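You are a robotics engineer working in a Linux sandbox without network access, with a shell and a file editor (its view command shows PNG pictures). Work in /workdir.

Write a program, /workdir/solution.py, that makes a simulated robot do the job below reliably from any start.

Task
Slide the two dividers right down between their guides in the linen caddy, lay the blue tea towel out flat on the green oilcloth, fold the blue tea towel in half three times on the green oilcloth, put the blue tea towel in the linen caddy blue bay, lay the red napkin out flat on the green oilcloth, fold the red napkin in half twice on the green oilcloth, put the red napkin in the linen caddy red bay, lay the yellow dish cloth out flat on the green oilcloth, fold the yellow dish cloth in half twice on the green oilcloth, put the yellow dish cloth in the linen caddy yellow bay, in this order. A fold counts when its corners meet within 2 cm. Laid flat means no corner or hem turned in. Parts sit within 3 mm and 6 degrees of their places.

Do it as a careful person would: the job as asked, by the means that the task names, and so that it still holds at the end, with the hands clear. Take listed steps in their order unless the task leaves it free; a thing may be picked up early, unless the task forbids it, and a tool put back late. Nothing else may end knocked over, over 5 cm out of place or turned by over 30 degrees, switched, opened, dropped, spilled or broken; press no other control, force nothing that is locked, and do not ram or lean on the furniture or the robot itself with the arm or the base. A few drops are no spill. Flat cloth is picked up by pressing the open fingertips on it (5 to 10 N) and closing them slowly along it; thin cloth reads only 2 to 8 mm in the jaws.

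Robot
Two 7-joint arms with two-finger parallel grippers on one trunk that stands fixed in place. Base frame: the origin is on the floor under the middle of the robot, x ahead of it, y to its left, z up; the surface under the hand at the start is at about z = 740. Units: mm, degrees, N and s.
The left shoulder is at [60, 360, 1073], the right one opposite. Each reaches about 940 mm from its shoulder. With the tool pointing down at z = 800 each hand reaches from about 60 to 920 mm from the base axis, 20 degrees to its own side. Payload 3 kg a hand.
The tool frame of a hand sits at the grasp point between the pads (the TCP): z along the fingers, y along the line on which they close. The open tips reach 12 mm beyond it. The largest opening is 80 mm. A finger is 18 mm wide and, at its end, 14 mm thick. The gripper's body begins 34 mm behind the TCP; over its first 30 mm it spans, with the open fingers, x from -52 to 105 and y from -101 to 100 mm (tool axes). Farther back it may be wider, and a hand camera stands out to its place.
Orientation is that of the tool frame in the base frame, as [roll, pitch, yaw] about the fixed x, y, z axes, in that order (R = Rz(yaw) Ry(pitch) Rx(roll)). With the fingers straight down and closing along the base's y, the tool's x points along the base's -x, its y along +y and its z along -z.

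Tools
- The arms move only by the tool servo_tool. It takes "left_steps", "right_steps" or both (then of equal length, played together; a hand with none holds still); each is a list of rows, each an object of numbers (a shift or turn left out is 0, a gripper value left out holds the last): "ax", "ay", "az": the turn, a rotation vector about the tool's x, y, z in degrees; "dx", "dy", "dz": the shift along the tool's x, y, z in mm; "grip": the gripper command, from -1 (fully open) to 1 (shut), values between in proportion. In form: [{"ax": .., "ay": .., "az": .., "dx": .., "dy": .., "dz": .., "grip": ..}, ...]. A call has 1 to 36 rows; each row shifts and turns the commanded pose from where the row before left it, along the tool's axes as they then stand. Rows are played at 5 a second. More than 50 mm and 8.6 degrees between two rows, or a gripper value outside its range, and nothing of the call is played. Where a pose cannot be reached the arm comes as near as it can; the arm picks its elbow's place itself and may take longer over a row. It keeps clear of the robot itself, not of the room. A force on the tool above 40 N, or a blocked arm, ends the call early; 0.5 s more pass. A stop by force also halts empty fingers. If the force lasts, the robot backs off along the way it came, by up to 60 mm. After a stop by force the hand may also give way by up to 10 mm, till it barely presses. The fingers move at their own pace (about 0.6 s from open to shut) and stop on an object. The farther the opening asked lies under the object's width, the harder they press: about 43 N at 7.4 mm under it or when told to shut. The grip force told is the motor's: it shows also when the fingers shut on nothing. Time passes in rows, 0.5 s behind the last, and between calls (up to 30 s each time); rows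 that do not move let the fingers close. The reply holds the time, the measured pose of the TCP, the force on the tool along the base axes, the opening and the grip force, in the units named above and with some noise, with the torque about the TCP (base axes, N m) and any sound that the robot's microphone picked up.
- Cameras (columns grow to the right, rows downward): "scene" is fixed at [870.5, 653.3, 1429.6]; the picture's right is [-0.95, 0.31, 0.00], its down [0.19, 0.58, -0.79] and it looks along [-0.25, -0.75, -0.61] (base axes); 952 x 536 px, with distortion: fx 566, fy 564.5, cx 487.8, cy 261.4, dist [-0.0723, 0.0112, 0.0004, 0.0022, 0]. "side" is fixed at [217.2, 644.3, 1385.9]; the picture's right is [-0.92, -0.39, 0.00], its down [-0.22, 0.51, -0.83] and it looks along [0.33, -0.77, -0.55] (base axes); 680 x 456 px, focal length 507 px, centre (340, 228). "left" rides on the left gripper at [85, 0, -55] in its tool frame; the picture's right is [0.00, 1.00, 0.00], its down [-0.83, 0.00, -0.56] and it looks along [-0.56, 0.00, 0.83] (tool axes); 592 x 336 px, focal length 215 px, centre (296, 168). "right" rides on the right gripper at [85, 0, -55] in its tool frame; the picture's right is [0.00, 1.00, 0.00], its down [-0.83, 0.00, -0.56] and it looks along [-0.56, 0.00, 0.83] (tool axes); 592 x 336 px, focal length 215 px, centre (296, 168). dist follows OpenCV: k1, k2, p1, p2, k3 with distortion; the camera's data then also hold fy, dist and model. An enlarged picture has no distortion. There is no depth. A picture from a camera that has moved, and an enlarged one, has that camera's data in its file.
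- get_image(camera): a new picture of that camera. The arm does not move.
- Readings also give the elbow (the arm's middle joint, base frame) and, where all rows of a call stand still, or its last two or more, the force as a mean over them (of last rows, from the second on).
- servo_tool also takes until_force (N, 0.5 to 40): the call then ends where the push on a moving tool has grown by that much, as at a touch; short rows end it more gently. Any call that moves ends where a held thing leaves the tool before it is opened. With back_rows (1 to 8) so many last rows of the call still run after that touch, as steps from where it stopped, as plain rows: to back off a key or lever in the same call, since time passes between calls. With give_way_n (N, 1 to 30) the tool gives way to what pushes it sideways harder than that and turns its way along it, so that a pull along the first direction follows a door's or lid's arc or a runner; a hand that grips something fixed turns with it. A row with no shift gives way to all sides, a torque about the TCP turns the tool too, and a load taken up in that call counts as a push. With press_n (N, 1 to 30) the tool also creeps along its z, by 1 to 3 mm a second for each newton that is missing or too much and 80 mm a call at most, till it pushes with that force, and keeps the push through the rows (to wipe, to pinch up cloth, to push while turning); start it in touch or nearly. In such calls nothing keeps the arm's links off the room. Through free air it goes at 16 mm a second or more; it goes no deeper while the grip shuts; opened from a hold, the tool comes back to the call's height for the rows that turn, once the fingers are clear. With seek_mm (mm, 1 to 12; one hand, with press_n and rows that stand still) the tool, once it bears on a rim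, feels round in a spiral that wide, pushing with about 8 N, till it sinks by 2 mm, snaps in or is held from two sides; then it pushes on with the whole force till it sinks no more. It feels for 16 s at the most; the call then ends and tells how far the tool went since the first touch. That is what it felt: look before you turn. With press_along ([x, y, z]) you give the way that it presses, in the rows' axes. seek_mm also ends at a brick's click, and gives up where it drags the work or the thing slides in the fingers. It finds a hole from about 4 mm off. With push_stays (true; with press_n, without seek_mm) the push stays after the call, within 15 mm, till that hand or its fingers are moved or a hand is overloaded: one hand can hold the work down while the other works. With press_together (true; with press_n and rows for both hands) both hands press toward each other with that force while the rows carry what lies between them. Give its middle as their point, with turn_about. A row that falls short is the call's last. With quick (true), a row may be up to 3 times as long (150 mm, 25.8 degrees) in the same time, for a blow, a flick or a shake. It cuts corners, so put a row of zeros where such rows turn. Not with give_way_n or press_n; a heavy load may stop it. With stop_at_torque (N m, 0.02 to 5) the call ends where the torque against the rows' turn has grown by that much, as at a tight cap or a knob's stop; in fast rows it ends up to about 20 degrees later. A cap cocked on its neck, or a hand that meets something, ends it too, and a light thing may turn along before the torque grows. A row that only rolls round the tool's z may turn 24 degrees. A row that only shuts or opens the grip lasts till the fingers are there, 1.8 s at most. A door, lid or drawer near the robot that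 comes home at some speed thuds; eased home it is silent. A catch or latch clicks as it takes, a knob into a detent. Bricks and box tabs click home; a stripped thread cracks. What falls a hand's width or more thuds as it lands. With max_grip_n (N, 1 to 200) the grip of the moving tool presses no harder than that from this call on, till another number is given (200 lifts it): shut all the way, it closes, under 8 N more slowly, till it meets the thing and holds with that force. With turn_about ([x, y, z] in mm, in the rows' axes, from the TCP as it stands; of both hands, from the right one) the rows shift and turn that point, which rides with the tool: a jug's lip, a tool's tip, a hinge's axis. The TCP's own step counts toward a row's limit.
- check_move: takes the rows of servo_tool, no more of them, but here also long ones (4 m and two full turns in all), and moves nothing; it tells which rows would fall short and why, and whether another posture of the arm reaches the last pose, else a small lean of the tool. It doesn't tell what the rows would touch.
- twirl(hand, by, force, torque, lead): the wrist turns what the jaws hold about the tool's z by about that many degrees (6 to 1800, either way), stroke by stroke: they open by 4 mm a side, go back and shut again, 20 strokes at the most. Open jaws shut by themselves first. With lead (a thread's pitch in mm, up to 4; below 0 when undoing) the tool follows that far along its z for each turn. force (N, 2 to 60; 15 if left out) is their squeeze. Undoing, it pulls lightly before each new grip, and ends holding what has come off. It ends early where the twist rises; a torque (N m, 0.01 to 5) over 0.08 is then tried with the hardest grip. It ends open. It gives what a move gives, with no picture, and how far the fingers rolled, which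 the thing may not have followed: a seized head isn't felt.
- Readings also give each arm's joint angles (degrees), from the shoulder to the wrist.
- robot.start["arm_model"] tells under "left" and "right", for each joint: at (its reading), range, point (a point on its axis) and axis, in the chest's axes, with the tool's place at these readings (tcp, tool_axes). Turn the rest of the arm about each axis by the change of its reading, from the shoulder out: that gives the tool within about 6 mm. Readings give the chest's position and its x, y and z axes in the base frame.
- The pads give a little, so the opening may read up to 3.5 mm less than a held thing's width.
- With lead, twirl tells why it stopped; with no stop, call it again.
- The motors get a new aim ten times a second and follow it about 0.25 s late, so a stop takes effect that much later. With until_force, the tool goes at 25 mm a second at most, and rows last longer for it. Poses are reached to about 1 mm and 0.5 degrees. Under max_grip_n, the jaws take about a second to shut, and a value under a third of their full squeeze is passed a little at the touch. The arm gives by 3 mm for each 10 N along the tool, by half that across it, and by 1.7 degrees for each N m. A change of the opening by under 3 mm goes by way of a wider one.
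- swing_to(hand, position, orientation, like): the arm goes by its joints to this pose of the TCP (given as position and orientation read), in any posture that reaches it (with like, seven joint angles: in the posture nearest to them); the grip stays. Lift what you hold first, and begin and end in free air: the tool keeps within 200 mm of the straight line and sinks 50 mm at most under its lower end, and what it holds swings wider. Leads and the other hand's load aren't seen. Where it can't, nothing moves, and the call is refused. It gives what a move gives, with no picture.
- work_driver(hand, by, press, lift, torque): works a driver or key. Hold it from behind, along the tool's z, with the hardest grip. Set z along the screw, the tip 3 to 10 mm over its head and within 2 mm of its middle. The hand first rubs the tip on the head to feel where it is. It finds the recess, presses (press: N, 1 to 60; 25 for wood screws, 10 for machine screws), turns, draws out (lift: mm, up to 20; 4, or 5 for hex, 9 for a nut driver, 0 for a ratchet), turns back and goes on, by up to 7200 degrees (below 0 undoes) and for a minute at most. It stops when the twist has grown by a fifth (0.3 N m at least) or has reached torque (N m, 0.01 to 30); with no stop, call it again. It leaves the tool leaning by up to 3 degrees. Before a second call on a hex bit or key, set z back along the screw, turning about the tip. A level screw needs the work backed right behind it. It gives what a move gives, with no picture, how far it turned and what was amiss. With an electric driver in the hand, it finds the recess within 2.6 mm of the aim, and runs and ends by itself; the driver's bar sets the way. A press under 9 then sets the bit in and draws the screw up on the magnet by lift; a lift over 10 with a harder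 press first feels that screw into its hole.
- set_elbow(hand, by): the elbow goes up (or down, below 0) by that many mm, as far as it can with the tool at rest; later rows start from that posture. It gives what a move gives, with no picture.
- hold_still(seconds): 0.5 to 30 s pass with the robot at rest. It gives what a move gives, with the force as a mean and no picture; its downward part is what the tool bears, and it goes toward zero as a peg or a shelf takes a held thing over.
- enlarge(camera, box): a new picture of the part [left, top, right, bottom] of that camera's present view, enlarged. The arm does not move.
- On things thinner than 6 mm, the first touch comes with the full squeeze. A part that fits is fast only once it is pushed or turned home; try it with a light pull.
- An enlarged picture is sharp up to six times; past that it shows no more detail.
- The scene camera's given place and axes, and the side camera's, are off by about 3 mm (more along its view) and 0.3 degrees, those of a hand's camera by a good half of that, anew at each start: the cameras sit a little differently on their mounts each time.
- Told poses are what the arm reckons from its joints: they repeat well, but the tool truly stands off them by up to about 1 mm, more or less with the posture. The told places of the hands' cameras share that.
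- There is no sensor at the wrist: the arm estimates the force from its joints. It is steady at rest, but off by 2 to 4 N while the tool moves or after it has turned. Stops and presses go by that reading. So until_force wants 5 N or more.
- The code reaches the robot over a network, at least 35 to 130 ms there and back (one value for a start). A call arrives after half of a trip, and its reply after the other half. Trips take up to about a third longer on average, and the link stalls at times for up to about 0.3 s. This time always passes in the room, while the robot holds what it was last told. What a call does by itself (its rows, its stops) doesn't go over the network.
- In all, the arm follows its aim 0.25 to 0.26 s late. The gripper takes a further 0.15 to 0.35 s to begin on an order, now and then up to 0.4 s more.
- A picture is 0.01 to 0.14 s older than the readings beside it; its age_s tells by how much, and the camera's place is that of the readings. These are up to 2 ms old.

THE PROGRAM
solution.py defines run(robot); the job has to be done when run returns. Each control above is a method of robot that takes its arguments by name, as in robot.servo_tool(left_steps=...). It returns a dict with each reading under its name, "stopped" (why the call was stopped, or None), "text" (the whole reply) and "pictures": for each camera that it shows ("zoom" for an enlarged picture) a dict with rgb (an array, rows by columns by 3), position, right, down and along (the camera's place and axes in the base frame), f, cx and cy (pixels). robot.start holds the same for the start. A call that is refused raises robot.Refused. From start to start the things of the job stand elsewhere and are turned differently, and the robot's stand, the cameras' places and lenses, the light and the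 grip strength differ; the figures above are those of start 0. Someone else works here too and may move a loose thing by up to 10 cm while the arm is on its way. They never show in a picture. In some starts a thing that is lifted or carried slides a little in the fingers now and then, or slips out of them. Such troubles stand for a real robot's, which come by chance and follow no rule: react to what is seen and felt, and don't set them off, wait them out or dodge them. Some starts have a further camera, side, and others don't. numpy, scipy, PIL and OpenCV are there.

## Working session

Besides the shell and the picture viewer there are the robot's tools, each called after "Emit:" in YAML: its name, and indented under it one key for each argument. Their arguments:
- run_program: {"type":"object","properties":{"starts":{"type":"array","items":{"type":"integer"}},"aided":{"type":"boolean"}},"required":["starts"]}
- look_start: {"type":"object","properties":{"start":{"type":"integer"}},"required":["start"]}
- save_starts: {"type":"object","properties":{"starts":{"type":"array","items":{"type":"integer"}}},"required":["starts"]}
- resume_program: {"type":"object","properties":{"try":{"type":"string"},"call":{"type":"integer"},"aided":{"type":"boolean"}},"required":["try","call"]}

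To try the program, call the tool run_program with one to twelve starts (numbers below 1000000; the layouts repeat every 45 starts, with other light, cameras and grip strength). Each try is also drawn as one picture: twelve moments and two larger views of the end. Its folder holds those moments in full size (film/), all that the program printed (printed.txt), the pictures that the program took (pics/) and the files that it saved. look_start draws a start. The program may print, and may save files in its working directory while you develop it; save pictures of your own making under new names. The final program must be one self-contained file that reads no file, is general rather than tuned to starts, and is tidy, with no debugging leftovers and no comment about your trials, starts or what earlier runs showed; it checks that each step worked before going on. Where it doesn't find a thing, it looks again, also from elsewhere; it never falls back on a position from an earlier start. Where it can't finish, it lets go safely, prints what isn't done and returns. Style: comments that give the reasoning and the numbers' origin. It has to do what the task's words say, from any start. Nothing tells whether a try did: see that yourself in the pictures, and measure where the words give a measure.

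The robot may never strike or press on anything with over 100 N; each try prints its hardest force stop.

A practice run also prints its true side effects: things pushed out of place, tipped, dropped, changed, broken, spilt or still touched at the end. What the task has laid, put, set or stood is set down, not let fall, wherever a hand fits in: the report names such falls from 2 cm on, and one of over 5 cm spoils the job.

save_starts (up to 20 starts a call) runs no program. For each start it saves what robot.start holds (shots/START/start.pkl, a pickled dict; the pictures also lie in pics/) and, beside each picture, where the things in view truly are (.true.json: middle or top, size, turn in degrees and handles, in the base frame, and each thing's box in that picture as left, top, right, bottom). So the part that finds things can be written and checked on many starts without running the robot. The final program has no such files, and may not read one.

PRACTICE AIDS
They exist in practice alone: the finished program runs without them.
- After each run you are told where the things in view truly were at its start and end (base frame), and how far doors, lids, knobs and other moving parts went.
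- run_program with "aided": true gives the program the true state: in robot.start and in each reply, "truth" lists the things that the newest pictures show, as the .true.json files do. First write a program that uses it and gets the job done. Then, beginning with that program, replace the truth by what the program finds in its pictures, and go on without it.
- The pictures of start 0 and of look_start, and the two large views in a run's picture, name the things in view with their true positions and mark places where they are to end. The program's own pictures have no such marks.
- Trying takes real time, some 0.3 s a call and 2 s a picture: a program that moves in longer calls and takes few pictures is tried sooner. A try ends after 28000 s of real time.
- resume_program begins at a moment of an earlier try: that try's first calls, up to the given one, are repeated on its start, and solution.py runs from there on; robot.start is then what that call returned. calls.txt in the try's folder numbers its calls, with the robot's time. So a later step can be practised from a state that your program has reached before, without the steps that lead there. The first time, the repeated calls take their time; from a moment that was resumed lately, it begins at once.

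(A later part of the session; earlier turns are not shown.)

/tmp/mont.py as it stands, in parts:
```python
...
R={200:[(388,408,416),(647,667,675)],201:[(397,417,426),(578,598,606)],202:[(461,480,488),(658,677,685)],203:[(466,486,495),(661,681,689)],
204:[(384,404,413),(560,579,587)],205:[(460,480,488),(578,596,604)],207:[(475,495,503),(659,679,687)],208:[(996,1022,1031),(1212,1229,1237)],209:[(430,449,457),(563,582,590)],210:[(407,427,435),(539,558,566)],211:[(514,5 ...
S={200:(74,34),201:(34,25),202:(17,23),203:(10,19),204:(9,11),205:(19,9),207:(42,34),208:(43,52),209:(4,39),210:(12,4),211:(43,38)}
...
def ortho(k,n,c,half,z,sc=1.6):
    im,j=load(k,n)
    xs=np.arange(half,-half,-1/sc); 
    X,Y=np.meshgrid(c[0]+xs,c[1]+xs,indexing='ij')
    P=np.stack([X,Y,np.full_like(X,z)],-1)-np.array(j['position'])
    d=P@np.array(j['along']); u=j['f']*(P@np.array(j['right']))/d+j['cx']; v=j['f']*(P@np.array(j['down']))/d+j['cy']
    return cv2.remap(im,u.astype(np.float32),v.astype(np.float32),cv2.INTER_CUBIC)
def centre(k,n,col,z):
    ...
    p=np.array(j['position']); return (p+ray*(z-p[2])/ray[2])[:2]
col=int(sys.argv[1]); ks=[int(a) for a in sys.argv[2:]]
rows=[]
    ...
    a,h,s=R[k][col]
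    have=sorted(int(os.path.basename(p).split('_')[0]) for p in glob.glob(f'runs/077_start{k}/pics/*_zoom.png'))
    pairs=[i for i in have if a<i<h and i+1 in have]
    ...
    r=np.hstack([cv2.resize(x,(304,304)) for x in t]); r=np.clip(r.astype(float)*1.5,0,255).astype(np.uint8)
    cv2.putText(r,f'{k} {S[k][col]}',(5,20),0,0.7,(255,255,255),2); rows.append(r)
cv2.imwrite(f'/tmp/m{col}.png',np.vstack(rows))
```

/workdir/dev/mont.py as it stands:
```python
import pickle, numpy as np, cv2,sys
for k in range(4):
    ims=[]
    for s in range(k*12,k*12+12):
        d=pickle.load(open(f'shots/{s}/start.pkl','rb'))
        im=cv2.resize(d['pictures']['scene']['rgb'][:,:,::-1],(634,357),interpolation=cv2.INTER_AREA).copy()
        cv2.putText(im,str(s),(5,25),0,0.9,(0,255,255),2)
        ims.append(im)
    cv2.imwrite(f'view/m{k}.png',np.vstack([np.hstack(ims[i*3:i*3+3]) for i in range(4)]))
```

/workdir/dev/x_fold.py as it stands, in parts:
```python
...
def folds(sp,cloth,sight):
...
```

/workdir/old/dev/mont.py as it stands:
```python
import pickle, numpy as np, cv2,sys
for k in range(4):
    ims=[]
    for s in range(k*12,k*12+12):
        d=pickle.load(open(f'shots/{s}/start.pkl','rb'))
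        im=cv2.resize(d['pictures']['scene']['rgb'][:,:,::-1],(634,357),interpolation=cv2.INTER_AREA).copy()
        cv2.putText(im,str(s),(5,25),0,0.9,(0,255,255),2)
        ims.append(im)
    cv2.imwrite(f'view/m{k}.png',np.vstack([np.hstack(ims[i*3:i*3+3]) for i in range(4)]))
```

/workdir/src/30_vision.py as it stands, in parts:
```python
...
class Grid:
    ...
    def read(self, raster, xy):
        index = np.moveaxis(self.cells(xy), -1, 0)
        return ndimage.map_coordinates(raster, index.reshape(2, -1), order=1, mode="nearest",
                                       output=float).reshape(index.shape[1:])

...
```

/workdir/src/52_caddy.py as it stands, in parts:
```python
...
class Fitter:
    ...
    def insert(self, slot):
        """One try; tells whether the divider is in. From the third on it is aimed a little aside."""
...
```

View /tmp/d_red.png

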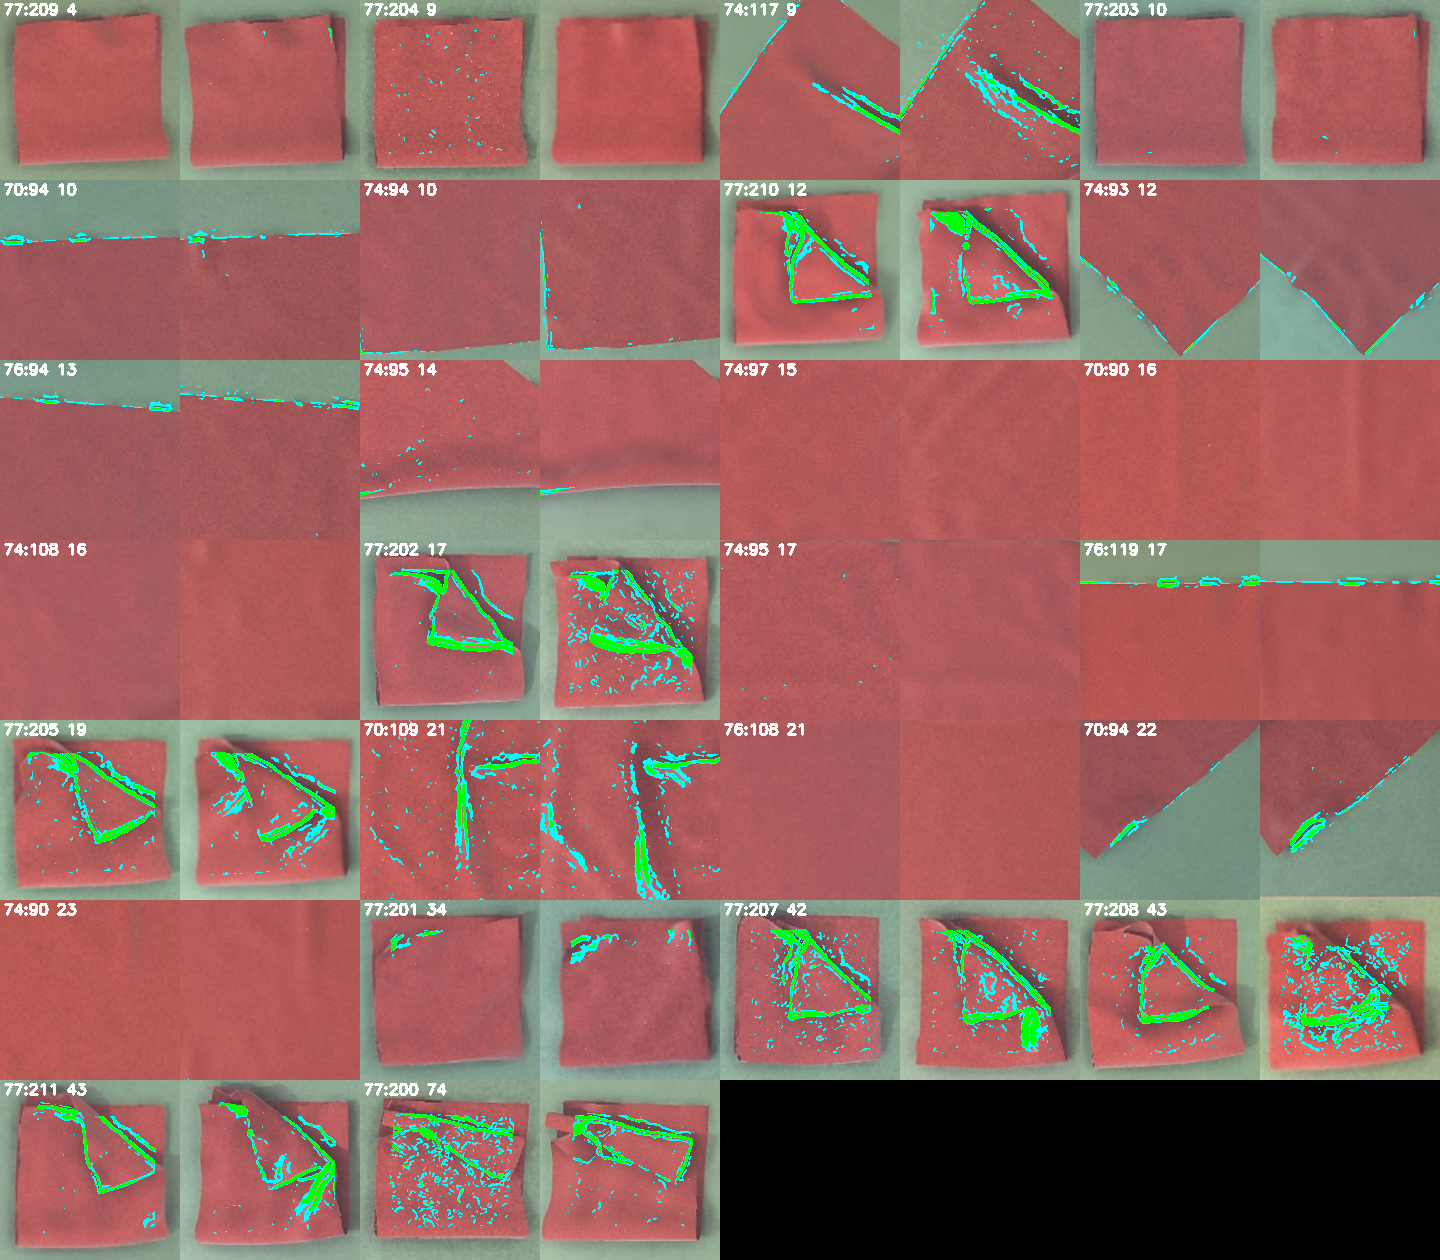

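View /tmp/d_yellow.png

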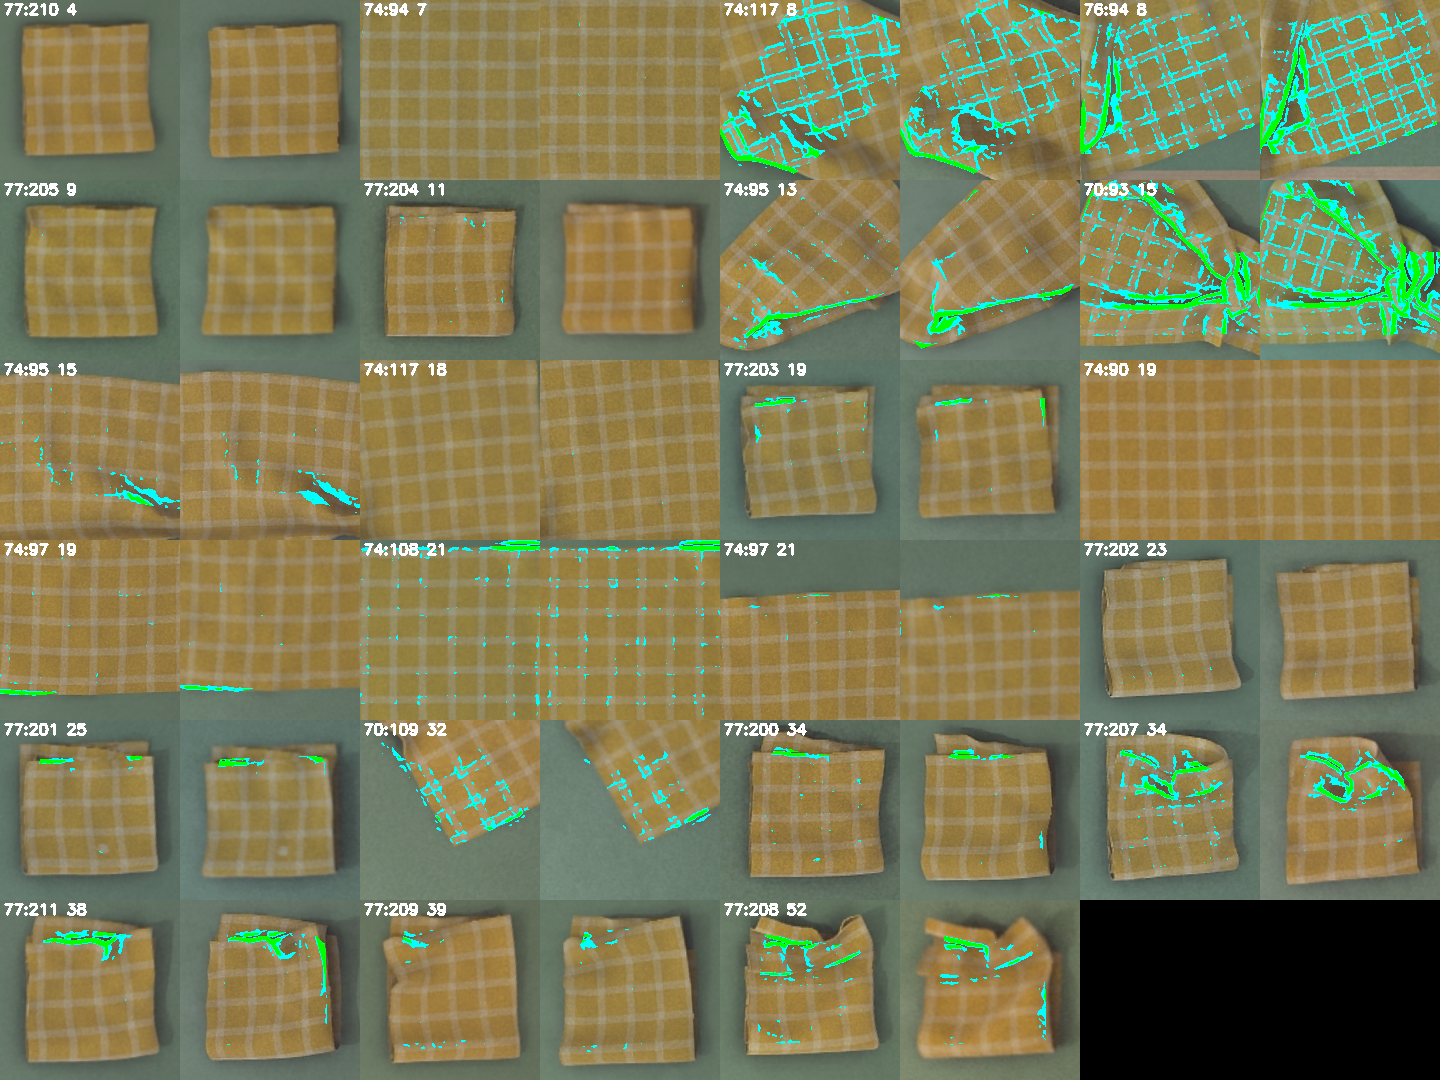

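View /tmp/d_blue.png

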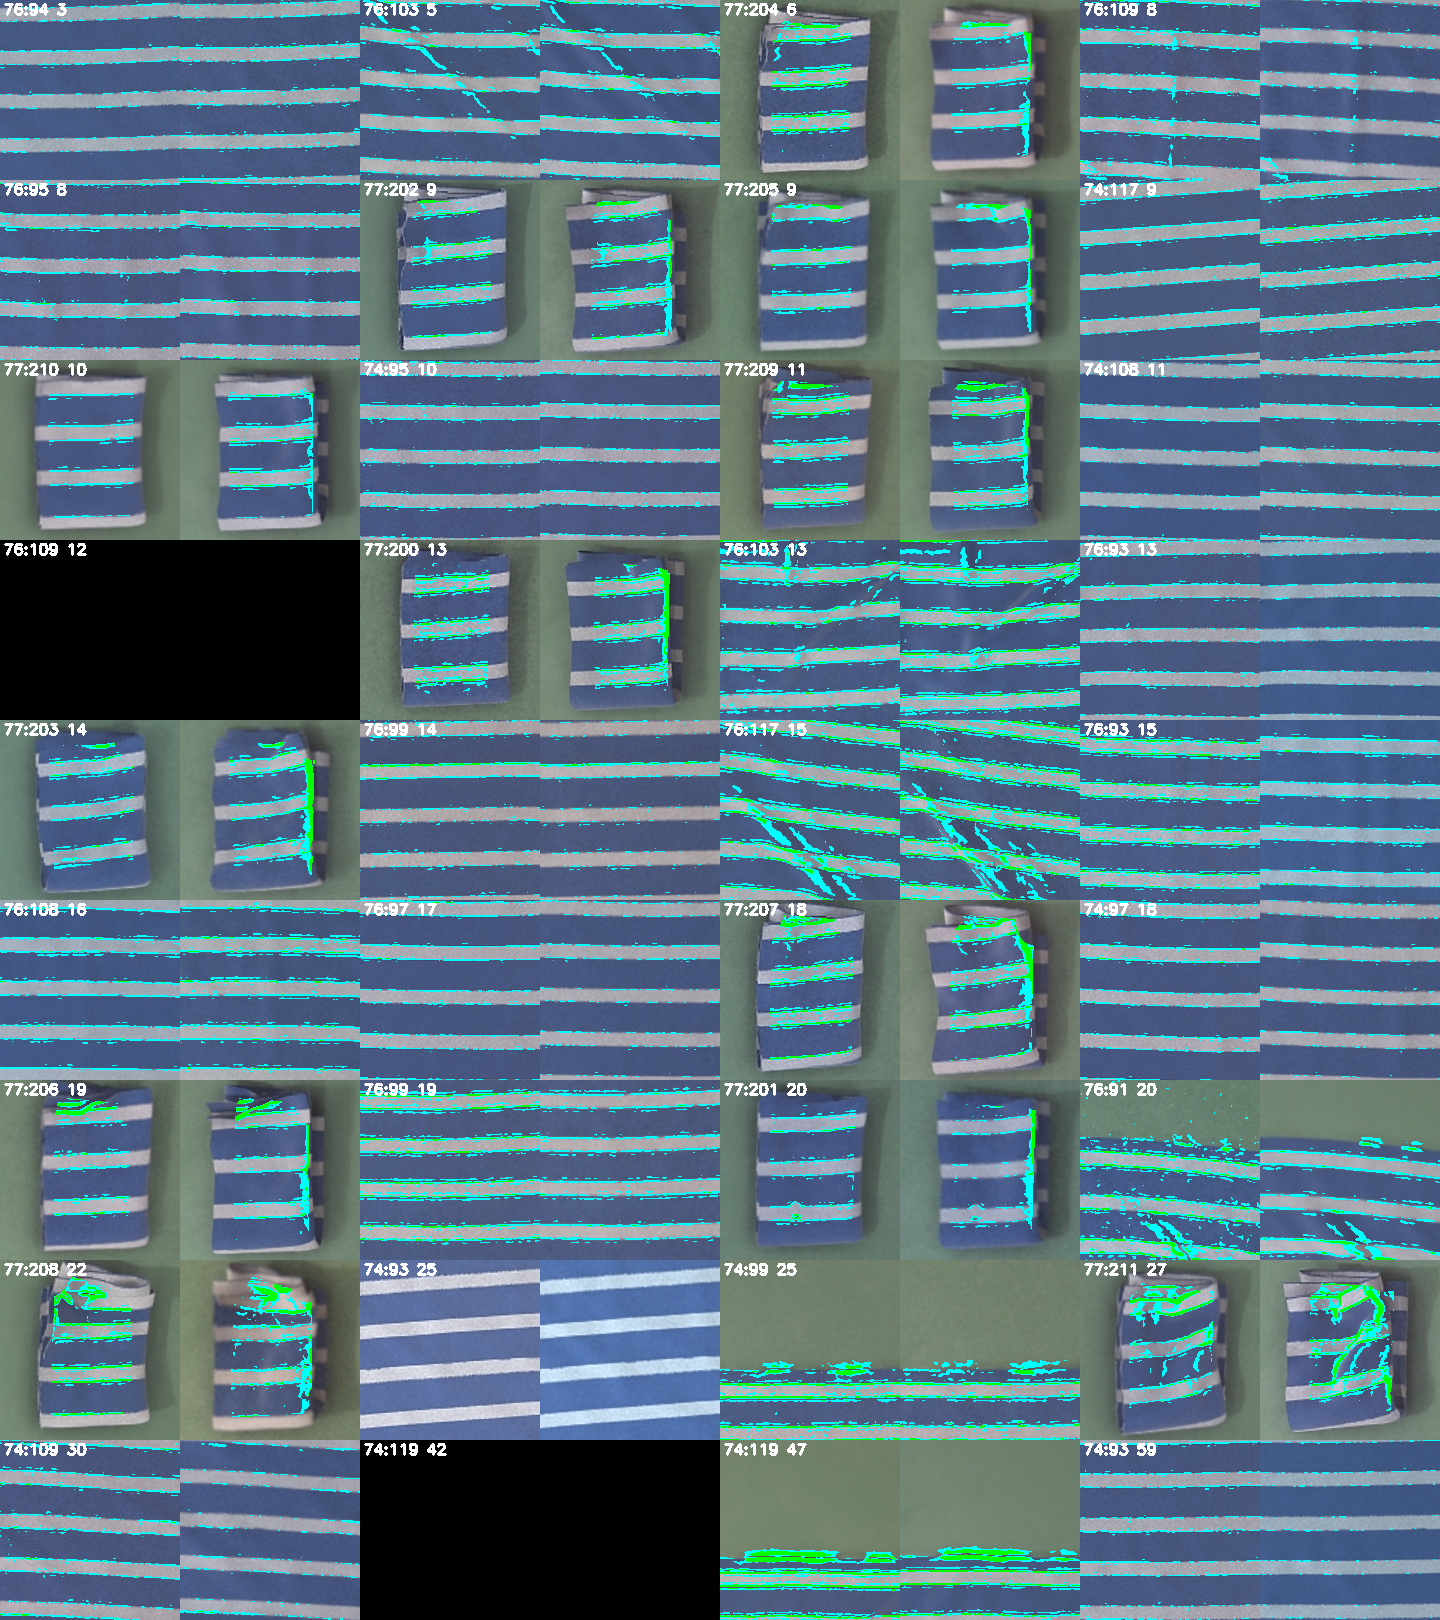

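```bash
cd /workdir; cat > /tmp/m2.py <<'E'
import sys; sys.argv=['',0]
src=open('/tmp/mont.py').read().split("col=int(sys.argv[1])")[0]; exec(src)
rows=[]
for col,ks in ((1,(200,209,211,207,208,201)),(1,(210,205,204,203,202,202)),(0,(200,201,207,211,210,202)),(0,(203,204,209,205,208,208))):
    t=[]
    for k in ks:
        a=R[k][col][0]; z=sorted(int(os.path.basename(p).split('_')[0]) for p in glob.glob(f'runs/077_start{k}/pics/*_zoom.png'))
        pairs=[i for i in z if i+1<a and i+1 in z and i-1 not in z]; n=pairs[-2]
        im=ortho(k,n,centre(k,n,col,744),165,744,1.2)[:,78:318]; im=np.clip(im.astype(float)*1.5,0,255).astype(np.uint8).copy(); cv2.putText(im,f'{k} {S[k][col]}',(5,20),0,0.6,(255,255,255),2); t.append(im)
    rows.append(np.hstack(t))
cv2.imwrite('/tmp/m2.png',np.vstack(rows))
E
python3 /tmp/m2.py; python3 - <<'E'
import sys; sys.path.insert(0,'/tmp'); import folds,numpy as np
for d,x in folds.out:
    if int(d.split('/')[-1][:3])>=74 and x['name']!='blue':
        o=x['opt']; A=np.array(x['after']); 
        f=lambda k:(np.round(np.array(o[k])-[*A[:,:2].mean(0),740]).astype(int).tolist() if k in o and len(o[k]) else None)
        print(x['name'][0],d[-12:],x['errs'][-1],o.get('short'),o['gaps'],'top',round(x['top']-740),'aft',np.round(A-[*A[:,:2].mean(0),740]).astype(int).tolist(),'laid',f('laid'))
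E
```

```text
r 074_start108 16 44 [2.2] top 19 aft [[-7, 6, 15], [3, 0, 0], [4, -6, 1], [-1, 0, 12]] laid [[-21, 0, 32], [-2, -2, 1], [2, -6, 8], [-17, -10, 29]]
y 074_start108 21 44 [3.8] top 18 aft [[6, -5, 5], [1, 2, 7], [-11, 7, 6], [5, -5, 1]] laid [[6, -5, 5], [-29, -4, 46], [-30, 0, 39], [5, -6, 1]]
y 074_start108 11 44 [3.0] top 17 aft [[-7, 0, 8], [3, 0, 1], [4, 2, 3], [1, -2, 4]] laid [[-39, -10, 38], [3, 0, 1], [4, 2, 3], [-22, -8, 37]]
r 074_start117 9 44 [2.1] top 14 aft [[1, 1, 2], [1, -1, 3], [-5, -1, 5], [4, 0, 1]] laid [[0, 1, 7], [-26, -8, 39], [-31, -4, 38], [3, 0, 1]]
y 074_start117 18 44 [2.8] top 19 aft [[6, -2, 1], [7, -3, 2], [-3, 3, 4], [-10, 3, 9]] laid [[6, -2, 1], [7, -4, 5], [-27, -2, 37], [-37, -3, 37]]
y 074_start117 8 44 [2.8] top 13 aft [[0, 0, 4], [-4, 2, 6], [0, -1, 1], [4, -1, 3]] laid [[-26, -3, 39], [-36, -3, 42], [0, -1, 1], [0, -2, 2]]
r /074_start90 23 44 [2.4] top 32 aft [[8, 4, 21], [-1, -1, 1], [6, 2, 1], [-13, -6, 19]] laid [[-26, 1, 50], [-2, -1, 2], [6, 2, 1], [-33, -2, 30]]
y /074_start90 19 44 [3.6] top 23 aft [[-12, 5, 14], [6, 0, 1], [5, 1, 2], [0, -5, 4]] laid [[-28, -1, 35], [6, 0, 1], [5, 1, 2], [-16, -12, 29]]
r /074_start93 12 44 [2.2] top 14 aft [[0, -3, 1], [4, -4, 3], [0, 2, 4], [-4, 5, 12]] laid [[0, -3, 1], [4, -5, 2], [-34, -2, 40], [-41, -2, 41]]
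y /074_start93 20 44 [3.4] top 27 aft [[4, 5, 3], [4, 7, 1], [0, -4, 27], [-8, -8, 17]] laid [[0, 7, 3], [0, 8, 1], [-36, -8, 48], [-36, -12, 33]]
r /074_start94 10 44 [2.6] top 16 aft [[-6, 0, 9], [0, 2, 1], [2, 0, 1], [4, -3, 6]] laid [[-38, -2, 43], [0, 2, 1], [2, -1, 4], [-32, -7, 48]]
y /074_start94 17 44 [3.2] top 22 aft [[1, 5, 2], [-7, -5, 12], [1, -8, 13], [4, 8, 5]] laid [[1, 4, 4], [-34, -12, 36], [-32, -13, 40], [3, 6, 6]]
y /074_start94 7 44 [2.9] top 15 aft [[1, 1, 3], [2, 1, 1], [-5, 1, 10], [1, -3, 9]] laid [[0, 1, 3], [2, 1, 1], [-35, -5, 39], [-21, -8, 41]]
r /074_start95 14 44 [2.4] top 15 aft [[1, 2, 7], [-9, 2, 15], [4, -3, 1], [4, -2, 3]] laid [[-37, 0, 40], [-46, -6, 41], [4, -3, 1], [3, -2, 2]]
y /074_start95 15 44 [3.1] top 22 aft [[2, -4, 1], [-9, 6, 7], [5, 4, 4], [1, -5, 3]] laid [[-1, -4, 5], [-32, 0, 40], [-21, 2, 46], [-3, -4, 6]]
y /074_start95 13 44 [3.8] top 21 aft [[-8, 3, 8], [2, 0, 6], [3, -1, 3], [4, -1, 1]] laid [[-27, -3, 36], [-22, -8, 41], [2, -1, 4], [4, -1, 1]]
r /074_start95 17 44 [2.4] top 35 aft [[-4, 2, 1], [11, -1, 1], [-1, -3, 21], [-6, 1, 1]] laid [[-10, 4, 2], [-20, -14, 34], [-38, -14, 43], [-11, 3, 1]]
r /074_start97 15 44 [2.3] top 34 aft [[6, -1, 4], [6, 0, 1], [-8, 2, 8], [-4, -2, 11]] laid [[6, -2, 4], [6, 0, 1], [-36, -3, 37], [-28, -4, 38]]
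y /074_start97 19 44 [4.0] top 19 aft [[7, -3, 1], [-11, 4, 11], [0, 3, 6], [4, -4, 5]] laid [[7, -3, 1], [-36, -3, 40], [-28, -2, 45], [4, -4, 4]]
y /074_start97 21 44 [2.7] top 18 aft [[-11, 5, 18], [-7, -2, 16], [9, -1, 7], [8, -1, 1]] laid [[-47, 2, 34], [-45, -1, 29], [9, -1, 7], [8, -1, 1]]
r 076_start108 21 42.0 [4.1] top 25 aft [[7, -9, 1], [3, -2, 4], [-6, 7, 25], [-5, 3, 23]] laid [[7, -9, 1], [1, -3, 5], [-31, -2, 38], [-37, -6, 30]]
r 076_start119 17 42.0 [2.3] top 16 aft [[-9, 6, 10], [6, -1, 1], [1, -3, 2], [3, -1, 2]] laid [[-32, 1, 38], [5, -1, 1], [0, -2, 2], [-23, -5, 41]]
r /076_start94 13 42.0 [2.6] top 33 aft [[-6, 2, 4], [-2, -4, 1], [0, -2, 1], [8, 3, 1]] laid [[-36, 1, 37], [-2, -4, 1], [0, -2, 2], [-16, -4, 36]]
y /076_start94 8 38.0 [2.9] top 14 aft [[4, 1, 5], [2, -1, 3], [-1, 0, 1], [-4, -1, 9]] laid [[-17, -3, 39], [1, -1, 2], [-1, -1, 1], [-33, -9, 38]]
```

View /tmp/m2.png

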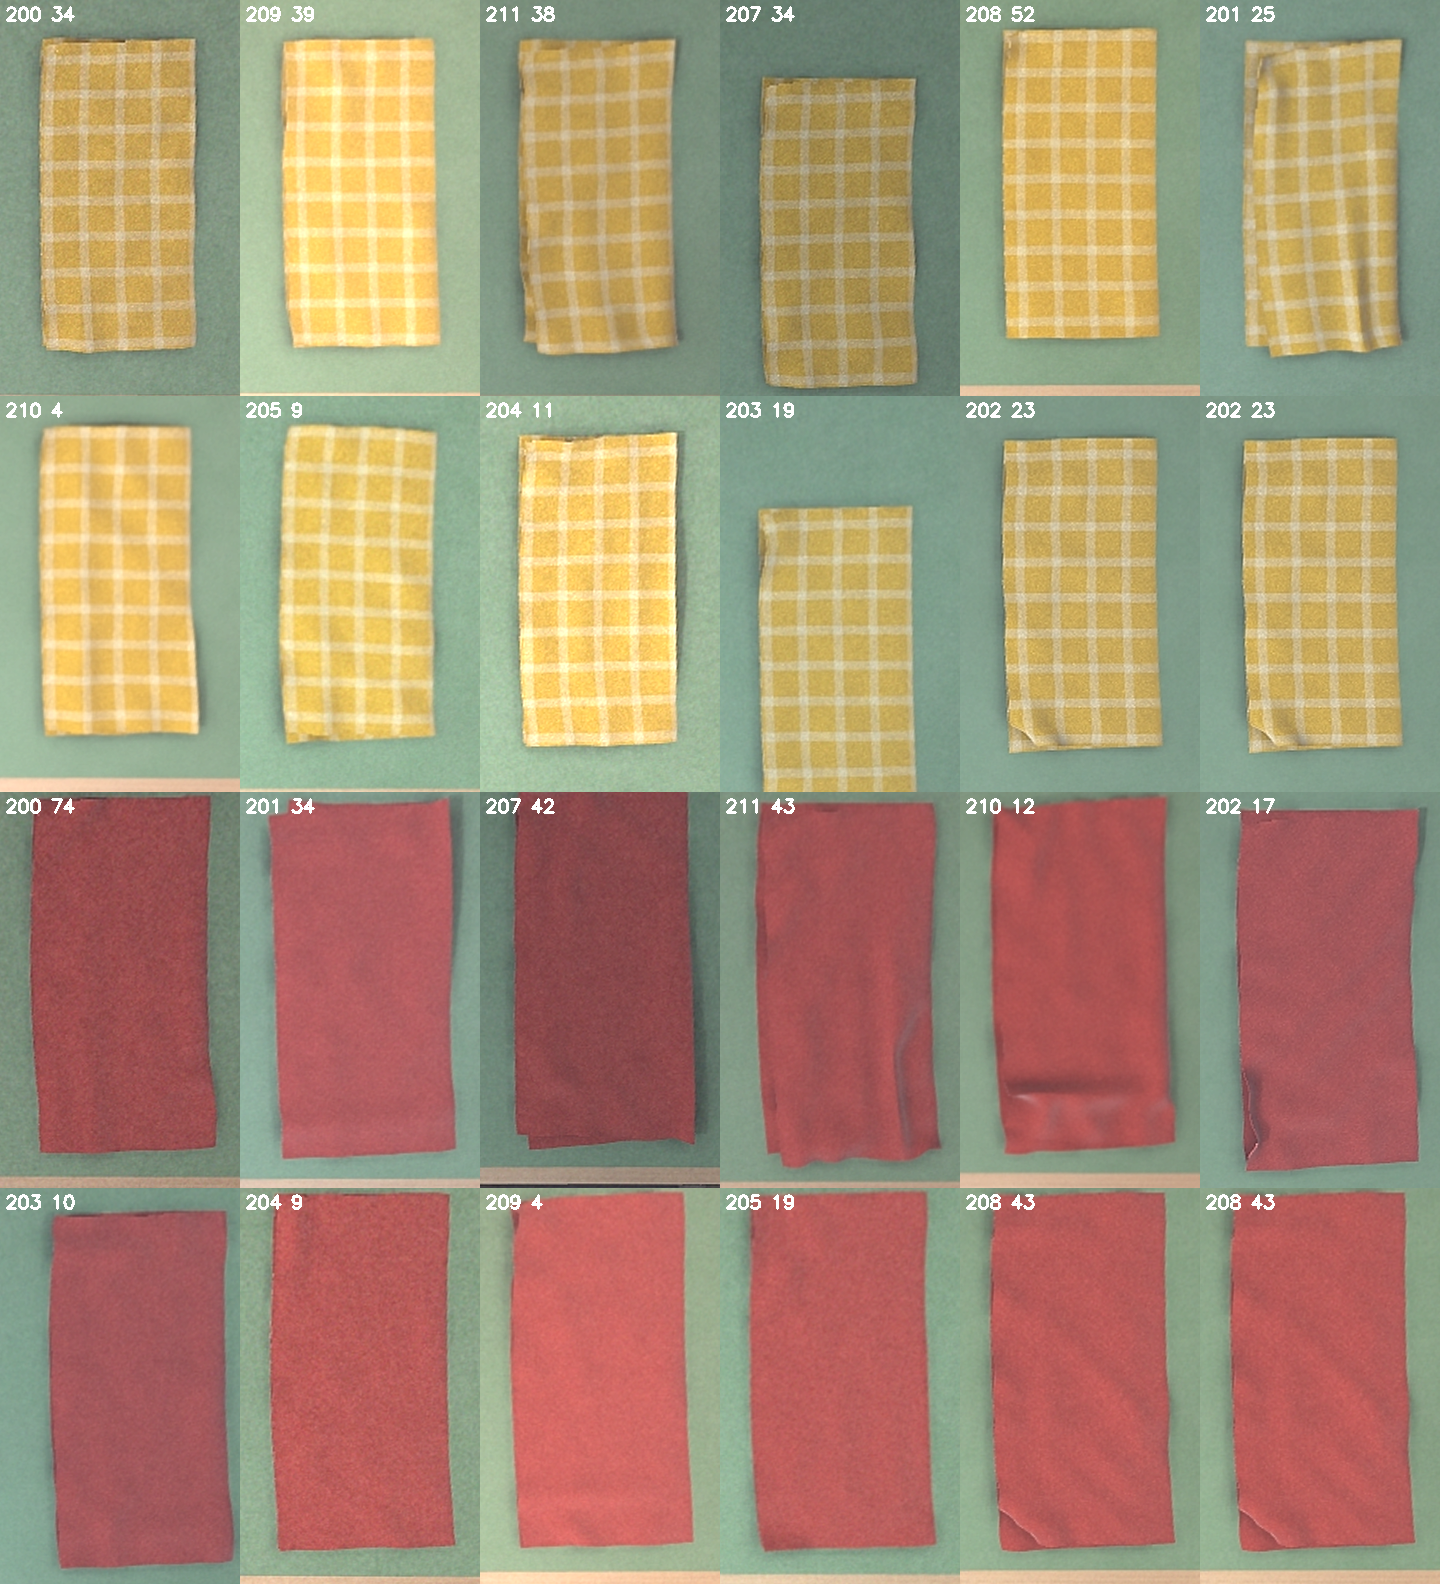

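```bash
cd /workdir; python3 - <<'E'
import sys; sys.path.insert(0,'/tmp'); import folds,numpy as np
rows=[]
for d,x in folds.out:
    if int(d.split('/')[-1][:3])>=70 and x['name']!='blue':
        o=x['opt']
        if 'slid' not in o or len(o['slid'])!=4: continue
        P=np.array(o['slid']); i=np.argsort(P[:,0])[:2]; i=i[np.argsort(P[i,2])]; e=o['edge']
        g=lambda k: np.round(np.array(o[k])[i][:,[0,2]]-[e,740]).astype(int).tolist() if len(o[k])==4 else None
        rows.append((x['name'],o['gaps'][0],d[-12:],x['errs'][-1],'over',o['over'],'slid',g('slid'),'shut',g('shut')))
for r in sorted(rows): print(*r)
E
cat src/65_fold.py | sed -n 150,250p; cat /tmp/ed.py | head -20; grep -n "Sight(" src/*.py; sed -n '/def see/,/return sight/p' src/50_bench.py; grep -n "self.stand\b" src/*.py
```

```text
red 2.1 074_start117 9 over 20 slid [[-16, -1], [-8, 15]] shut [[-6, 26], [5, 33]]
red 2.2 /074_start93 12 over 20 slid [[-18, -6], [-14, -1]] shut [[-6, 27], [-2, 29]]
red 2.2 074_start108 16 over 18 slid [[-12, 8], [-10, 11]] shut [[-8, 23], [10, 30]]
red 2.3 /070_start94 10 over 20 slid [[-17, -4], [-18, -1]] shut [[-6, 26], [-4, 39]]
red 2.3 /074_start97 15 over 20 slid [[-14, 3], [-10, 3]] shut [[-1, 25], [1, 29]]
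red 2.3 076_start119 17 over 19.0 slid [[-17, -5], [-20, 4]] shut [[-11, 25], [-2, 36]]
red 2.4 /070_start90 16 over 20 slid [[-18, -8], [-18, -3]] shut [[-12, 23], [-11, 36]]
red 2.4 /070_start90 215 over 24 slid [[-19, -11], [-24, -3]] shut [[-18, -23], [-10, 8]]
red 2.4 /074_start90 23 over 18 slid [[-14, 5], [-10, 5]] shut [[-9, 38], [-2, 21]]
red 2.4 /074_start95 14 over 20 slid [[-14, -7], [-14, -4]] shut [[-10, 24], [-8, 27]]
red 2.4 /074_start95 17 over 18 slid [[-18, 0], [-8, 12]] shut [[-12, 12], [10, 39]]
red 2.6 /074_start94 10 over 18 slid [[-17, -2], [-14, 2]] shut [[-10, 25], [-9, 32]]
red 2.6 /076_start94 13 over 19.0 slid [[-20, -1], [-18, 6]] shut [[-14, 21], [0, 35]]
red 2.6 070_start109 21 over 20 slid [[-20, -4], [-16, -1]] shut [[-3, 28], [-3, 33]]
red 3.0 /070_start93 50 over 24 slid [[-18, -11], [-18, -3]] shut [[-16, 0], [0, 29]]
red 3.3 070_start103 15 over 20 slid [[-14, -9], [-13, -8]] shut [[-6, 18], [-8, 22]]
red 3.6 070_start119 40 over 24 slid [[-16, -14], [-25, -2]] shut [[-16, 2], [-18, 21]]
red 3.8 /070_start94 22 over 24 slid [[-20, -11], [-18, -10]] shut [[-17, 31], [-16, 18]]
red 4.1 076_start108 21 over 19.0 slid [[-18, -9], [-12, -7]] shut [[-8, 25], [-16, 12]]
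yellow 2.7 /074_start97 21 over 18 slid [[-9, -1], [-5, 2]] shut [[-7, 14], [-5, 14]]
yellow 2.8 074_start117 8 over 20 slid [[-16, 2], [-11, 6]] shut [[-7, 29], [-1, 31]]
yellow 2.8 074_start117 18 over 18 slid [[-9, -2], [-9, 4]] shut [[-7, 23], [0, 30]]
yellow 2.9 /070_start94 9 over 20 slid [[-20, -3], [-17, 1]] shut [[-11, 26], [-6, 30]]
yellow 2.9 /074_start94 7 over 18 slid [[-13, -3], [-12, 2]] shut [[-8, 26], [2, 36]]
yellow 2.9 /076_start94 8 over 19.0 slid [[-16, 0], [-16, 1]] shut [[-10, 25], [-10, 31]]
yellow 3.0 074_start108 11 over 18 slid [[-14, 1], [-12, 4]] shut [[-10, 23], [-6, 29]]
yellow 3.1 /074_start95 15 over 18 slid [[-14, -3], [-14, 3]] shut [[-12, 26], [-6, 39]]
yellow 3.2 /074_start94 17 over 18 slid [[-13, 0], [-10, 2]] shut [[-2, 24], [-3, 28]]
yellow 3.4 /074_start93 20 over 18 slid [[-16, -2], [0, 2]] shut [[-12, 37], [-2, 24]]
yellow 3.5 /070_start93 15 over 20 slid [[-12, -9], [-18, -3]] shut [[-8, 20], [-8, 31]]
yellow 3.6 /074_start90 19 over 20 slid [[-13, -2], [-4, 13]] shut [[-8, 25], [9, 27]]
yellow 3.6 070_start109 32 over 20 slid [[-15, -9], [-23, 5]] shut [[-16, 17], [10, 30]]
yellow 3.8 /074_start95 13 over 18 slid [[-12, 5], [-12, 11]] shut [[-6, 25], [-2, 34]]
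yellow 3.8 074_start108 21 over 20 slid [[-18, -5], [-16, -1]] shut [[-12, 22], [-12, 31]]
yellow 4.0 /074_start97 19 over 20 slid [[-12, 0], [-13, 5]] shut [[-6, 25], [-7, 34]]
        shift = vec(self.bench.table_edge - overhang - hold[0], self.lane(hold[1], 0) - hold[1])
        self.slide(frame, frame.centre + shift, 0, layers)
        reach = frame.along(FAR, [1 - share])[0] - hold
        D.opt.update(faced=faced, slid=own(cloth.name), edge=self.bench.table_edge, hold=[hold + shift], reach=reach, over=overhang)   #DBG
        return frame.lengths[NEAR], hold[1] + shift[1], reach

    def clamp(self, y, layers, overhang):
        """The lower finger goes down beside the table's edge and lifts the overhanging hems on its
        pad; then the upper one comes down on them. Nothing buckles, so no layer shifts."""
        high, entry = 6 + layers, self.at_brink(y, -overhang - 6, -13)
        legs = [(self.arms.stance("right").moved(UP * 45), 200), (eased_reach("right", entry.drawn_back(60), 10), 400),
                (entry.drawn_back(25), 120), (entry, 100)]
        legs += [(self.at_brink(y, x, z), 40) for x, z in ((9 - overhang, -13), (-5, 1), (0, high))]
        self.arms.follow(self.arms.route([({"right": stance}, speed) for stance, speed in legs]), 80)
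        gaps = [66, 54, 42, 30, 20, 10, 0, 0, 0]
        self.arms.follow({"right": [self.at_brink(y, 0, high, gap + 8) for gap in gaps]}, gaps)
        D.opt['gaps'] = [self.arms.gap('right')]; D.opt['shut'] = own(D.last[1].name); prof(self.bench)   #DBG
        if self.arms.gap("right") > self.LEAST[layers]:
            return True
        self.arms.grip(["right"], [60])
        self.arms.move({"right": self.arms.stance("right").moved(vec(-15, 0, 45))}, speed=150)
        return False

    def carry_over(self, hands, landing, layers):
        """Carries the held end over to the other one, on a way flatter than a circle so that the lower
        half stays down. `landing` is the x at which the finger tips let go, and their shift in y."""
        held = self.arms.stances(hands)
        tips = each(held, lambda stance: stance.carry([0, 0, 12]))
        shift = at(landing, TABLE + 14 + 2 * layers * LAYER) - tips["right"] * (1, 0, 1)
        way = np.sign(shift[0])

        def turning(share):
            arc = shift * (1 - math.cos(math.pi * share)) / 2 + UP * 0.35 * np.linalg.norm(shift) * math.sin(math.pi * share)
            pitch = np.interp(share, (0, 0.6, 1), (held["right"].lean[0], 15 * way, -12 * way))
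            return {hand: eased_reach(hand, self.tipped(hand, tips[hand] + arc, pitch, held[hand].lean[1])) for hand in hands}

        self.arms.trace(turning, 2.6)
        D.opt['laid2' if way < 0 else 'laid'] = own(D.last[1].name); prof(self.bench)       #DBG
        if not all(map(self.holding, hands)):
            raise Trouble("the cloth slipped out")
        # The leading finger gives way, and the other sweeps the end down.
        sweep = ((6, 1), (14, 3), (22, 4), (26, 4), (40, 2), (54, 2), (58, 30), (58, 60))
        self.arms.follow({hand: [eased_reach(hand, self.arms.stance(hand).moved(vec(way * x, 0, z))) for x, z in sweep] for hand in hands},
                         [14, 30, 44, 50, 50, 50, 50, 50])
        D.opt['turned'] = own(D.last[1].name)                                               #DBG

    def turn_page(self, cloth, sight, side, layers, overhang):
        """Corners farther than 110 mm from the hold flop over, and loose ones much sooner; so the
        hand holds 42 mm from those."""
        _, y, reach = self.present(cloth, sight, side, 42, layers, overhang)
        if not self.clamp(y, layers, overhang):
            return False
        D.opt.update(short=self.SHORT[cloth.colour], aside=2)                               #DBG
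        self.carry_over(["right"], reach + (self.bench.table_edge - overhang - self.SHORT[cloth.colour], 2), layers)
        return True

    def bring_in(self, cloth):
        """Slides a stack that stands out over the table's edge back to where all of it is seen."""
        sight = self.bench.look(cloth)
        if sight and sight.ring[:, 0].min() < self.bench.table_edge + 7:
            start = skimming(eased_reach("left", Stance(at(sight.grid.xy[sight.mask].mean(0), TOUCH), -90)), 50, LAYER)
            self.arms.move({"left": start.moved(UP * 90), "right": self.bench.aside("right")}, {"left": start.moved(UP * 35)}, gap=50)
            self.arms.feel("left", start, 6)
            self.arms.glide({"left": self.arms.stance("left").moved(vec(70, 0, -1.5))}, 1.0)
            sight = self.bench.look(cloth)
        if sight is None:
            raise Trouble(f"the {cloth.name} was lost from sight")
        return sight

    def fold(self, cloth, sight):
        """Makes all folds, and returns the sight of the bundle, which has its corners at the far left.
        A layer that has landed askew makes the outline larger than it should be, or wider at one end."""
        layers = 2 ** (cloth.folds - 1)
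        for last, side in ((False, None), (True, RIGHT)):
            area = sight.area                                                               #DBG
            for miss in range(3):
                D.frame = frame = Frame(sight.ring); before = own(cloth.name)               #DBG
                done = (self.turn_page(cloth, sight, side, layers, self.OVERHANG + 2 * miss) if last
                        else self.halve(cloth, Frame(sight.ring)))
                o = dict(D.opt)                                                             #DBG
                sight, side = self.bring_in(cloth), NEAR
                dbg_fold(self.bench, cloth, sight, frame, layers if last else 1, o, before, area)   #DBG
                if done:
                    break
            size = vec(cloth.length / layers, cloth.width / 2) if last else vec(cloth.width, cloth.length / layers)
            excess = Frame(sight.ring).lengths - np.tile(size, 2)
            say('excess', excess)                                                           #DBG
            if last:
                # The corners at the far left stand up, which lengthens that side by some 20 mm.
                askew = (excess > (20, 38, 20, 20)).any() or excess[FAR] - excess[NEAR] > 11
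            else:
                askew = (excess > ((14, 9, 14, 9) if layers == 2 else (16, 14, 16, 14))).any()
            flaw = f"a fold of the {cloth.name} came out uneven"
            if not 0.8 < sight.area / size.prod() < 1.28 or askew and not self.bench.overlook(flaw):
                dbg_draw({}, 'bad')                                                         #DBG
                raise Trouble(flaw)
        return sight

    # ----- putting away

    def lay_in(self, cloth, length, aside):
import re
def sub(path,old,new):
    s=open(path).read(); assert s.count(old)==1,(path,old[:60],s.count(old)); open(path,'w').write(s.replace(old,new))
def between(path,a,b,new):
    s=open(path).read(); i=s.index(a); j=s.index(b,i) if b else len(s); open(path,'w').write(s[:i]+new+s[j:])

between('src/20_arms.py','    def raise_elbow(',None,'''    def raise_elbow(self, hand, inward=0.0):
        """Turns of the hand swing the elbow aside bit by bit, toward the wall or the other arm. With
        the third and fifth joints at zero it stands on top again. `inward` degrees of the third
        keep it off the wall when the upper arm leans back. One swing may fall short of that."""
        for _ in range(2):
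            stance, joints = self.stance(hand), list(self.state[hand + "_joint angles"])
            if abs(joints[2] - inward) < 12:
                break
            joints[0], joints[2], joints[4] = -SIDE[hand] * heading(outward(hand, stance.spot)) - inward, inward, 0.0
            self.call("swing_to", hand=hand, position=list(map(float, stance.spot)), like=joints,
                      orientation=self.state[hand + "_orientation"])
            say('elbow', hand, inward, self.state[hand + '_joint angles'])                  #DBG
''')
B='src/50_bench.py'
src/50_bench.py:248:        sight = Sight(grid, mine, views, others & ~(grown(mine, 6) | barred | near_stand), barred | near_stand)
    def see(self, cloth, hands=HANDS, centre=None, height=TABLE + 2.0):
        """The cloth as these hands' cameras see it from where they are, or None. What stands up
        from the table is seen displaced, each camera its own way; only what all see is kept."""
        grid = Grid(self.middle if centre is None else centre, (250, 290))
        offset = grid.xy - self.middle
        on_green = (np.abs(offset) < self.half - 3).all(-1)
        # The table ends 15 mm before the oilcloth; the stand's corners lie 67 mm from its middle.
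        barred = (grid.xy[..., 1] < self.caddy_edge) | (offset[..., 0] < -self.half[0] - 22)
        near_stand = np.linalg.norm(grid.xy - self.stand, axis=-1) < 67
        on_table = grid.xy[..., 0] > self.table_edge + 2
        views, others = [], np.zeros(grid.shape, bool)
        plans = []                                                                          #DBG
        for hand in hands:
            colours, seen = self.zoom(hand, grid.corners(TABLE)).sample(grid.points(height))
            plans.append(colours.clip(0, 255).astype(np.uint8))                             #DBG
            masks = dyed(tint(cv2.GaussianBlur(colours, (0, 0), 0.8)) - self.white[hand], on_green & ~near_stand)
            seen &= on_table
            views.append(closed(opened(masks.pop(cloth.colour) & seen & ~barred, 1), 2))
            for mask in masks.values():
                others |= opened(mask & seen, 3)
        mine = largest(np.all(views, axis=0))
        if mine.sum() < 0.06 * cloth.length * cloth.width:
            return None
        sight = Sight(grid, mine, views, others & ~(grown(mine, 6) | barred | near_stand), barred | near_stand)
        dbg_sight(self, cloth, sight, plans)                                                #DBG
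        return sight
src/50_bench.py:80:        self.stand = None                   # the middle of the dividers' stand
src/50_bench.py:233:        near_stand = np.linalg.norm(grid.xy - self.stand, axis=-1) < 67
```

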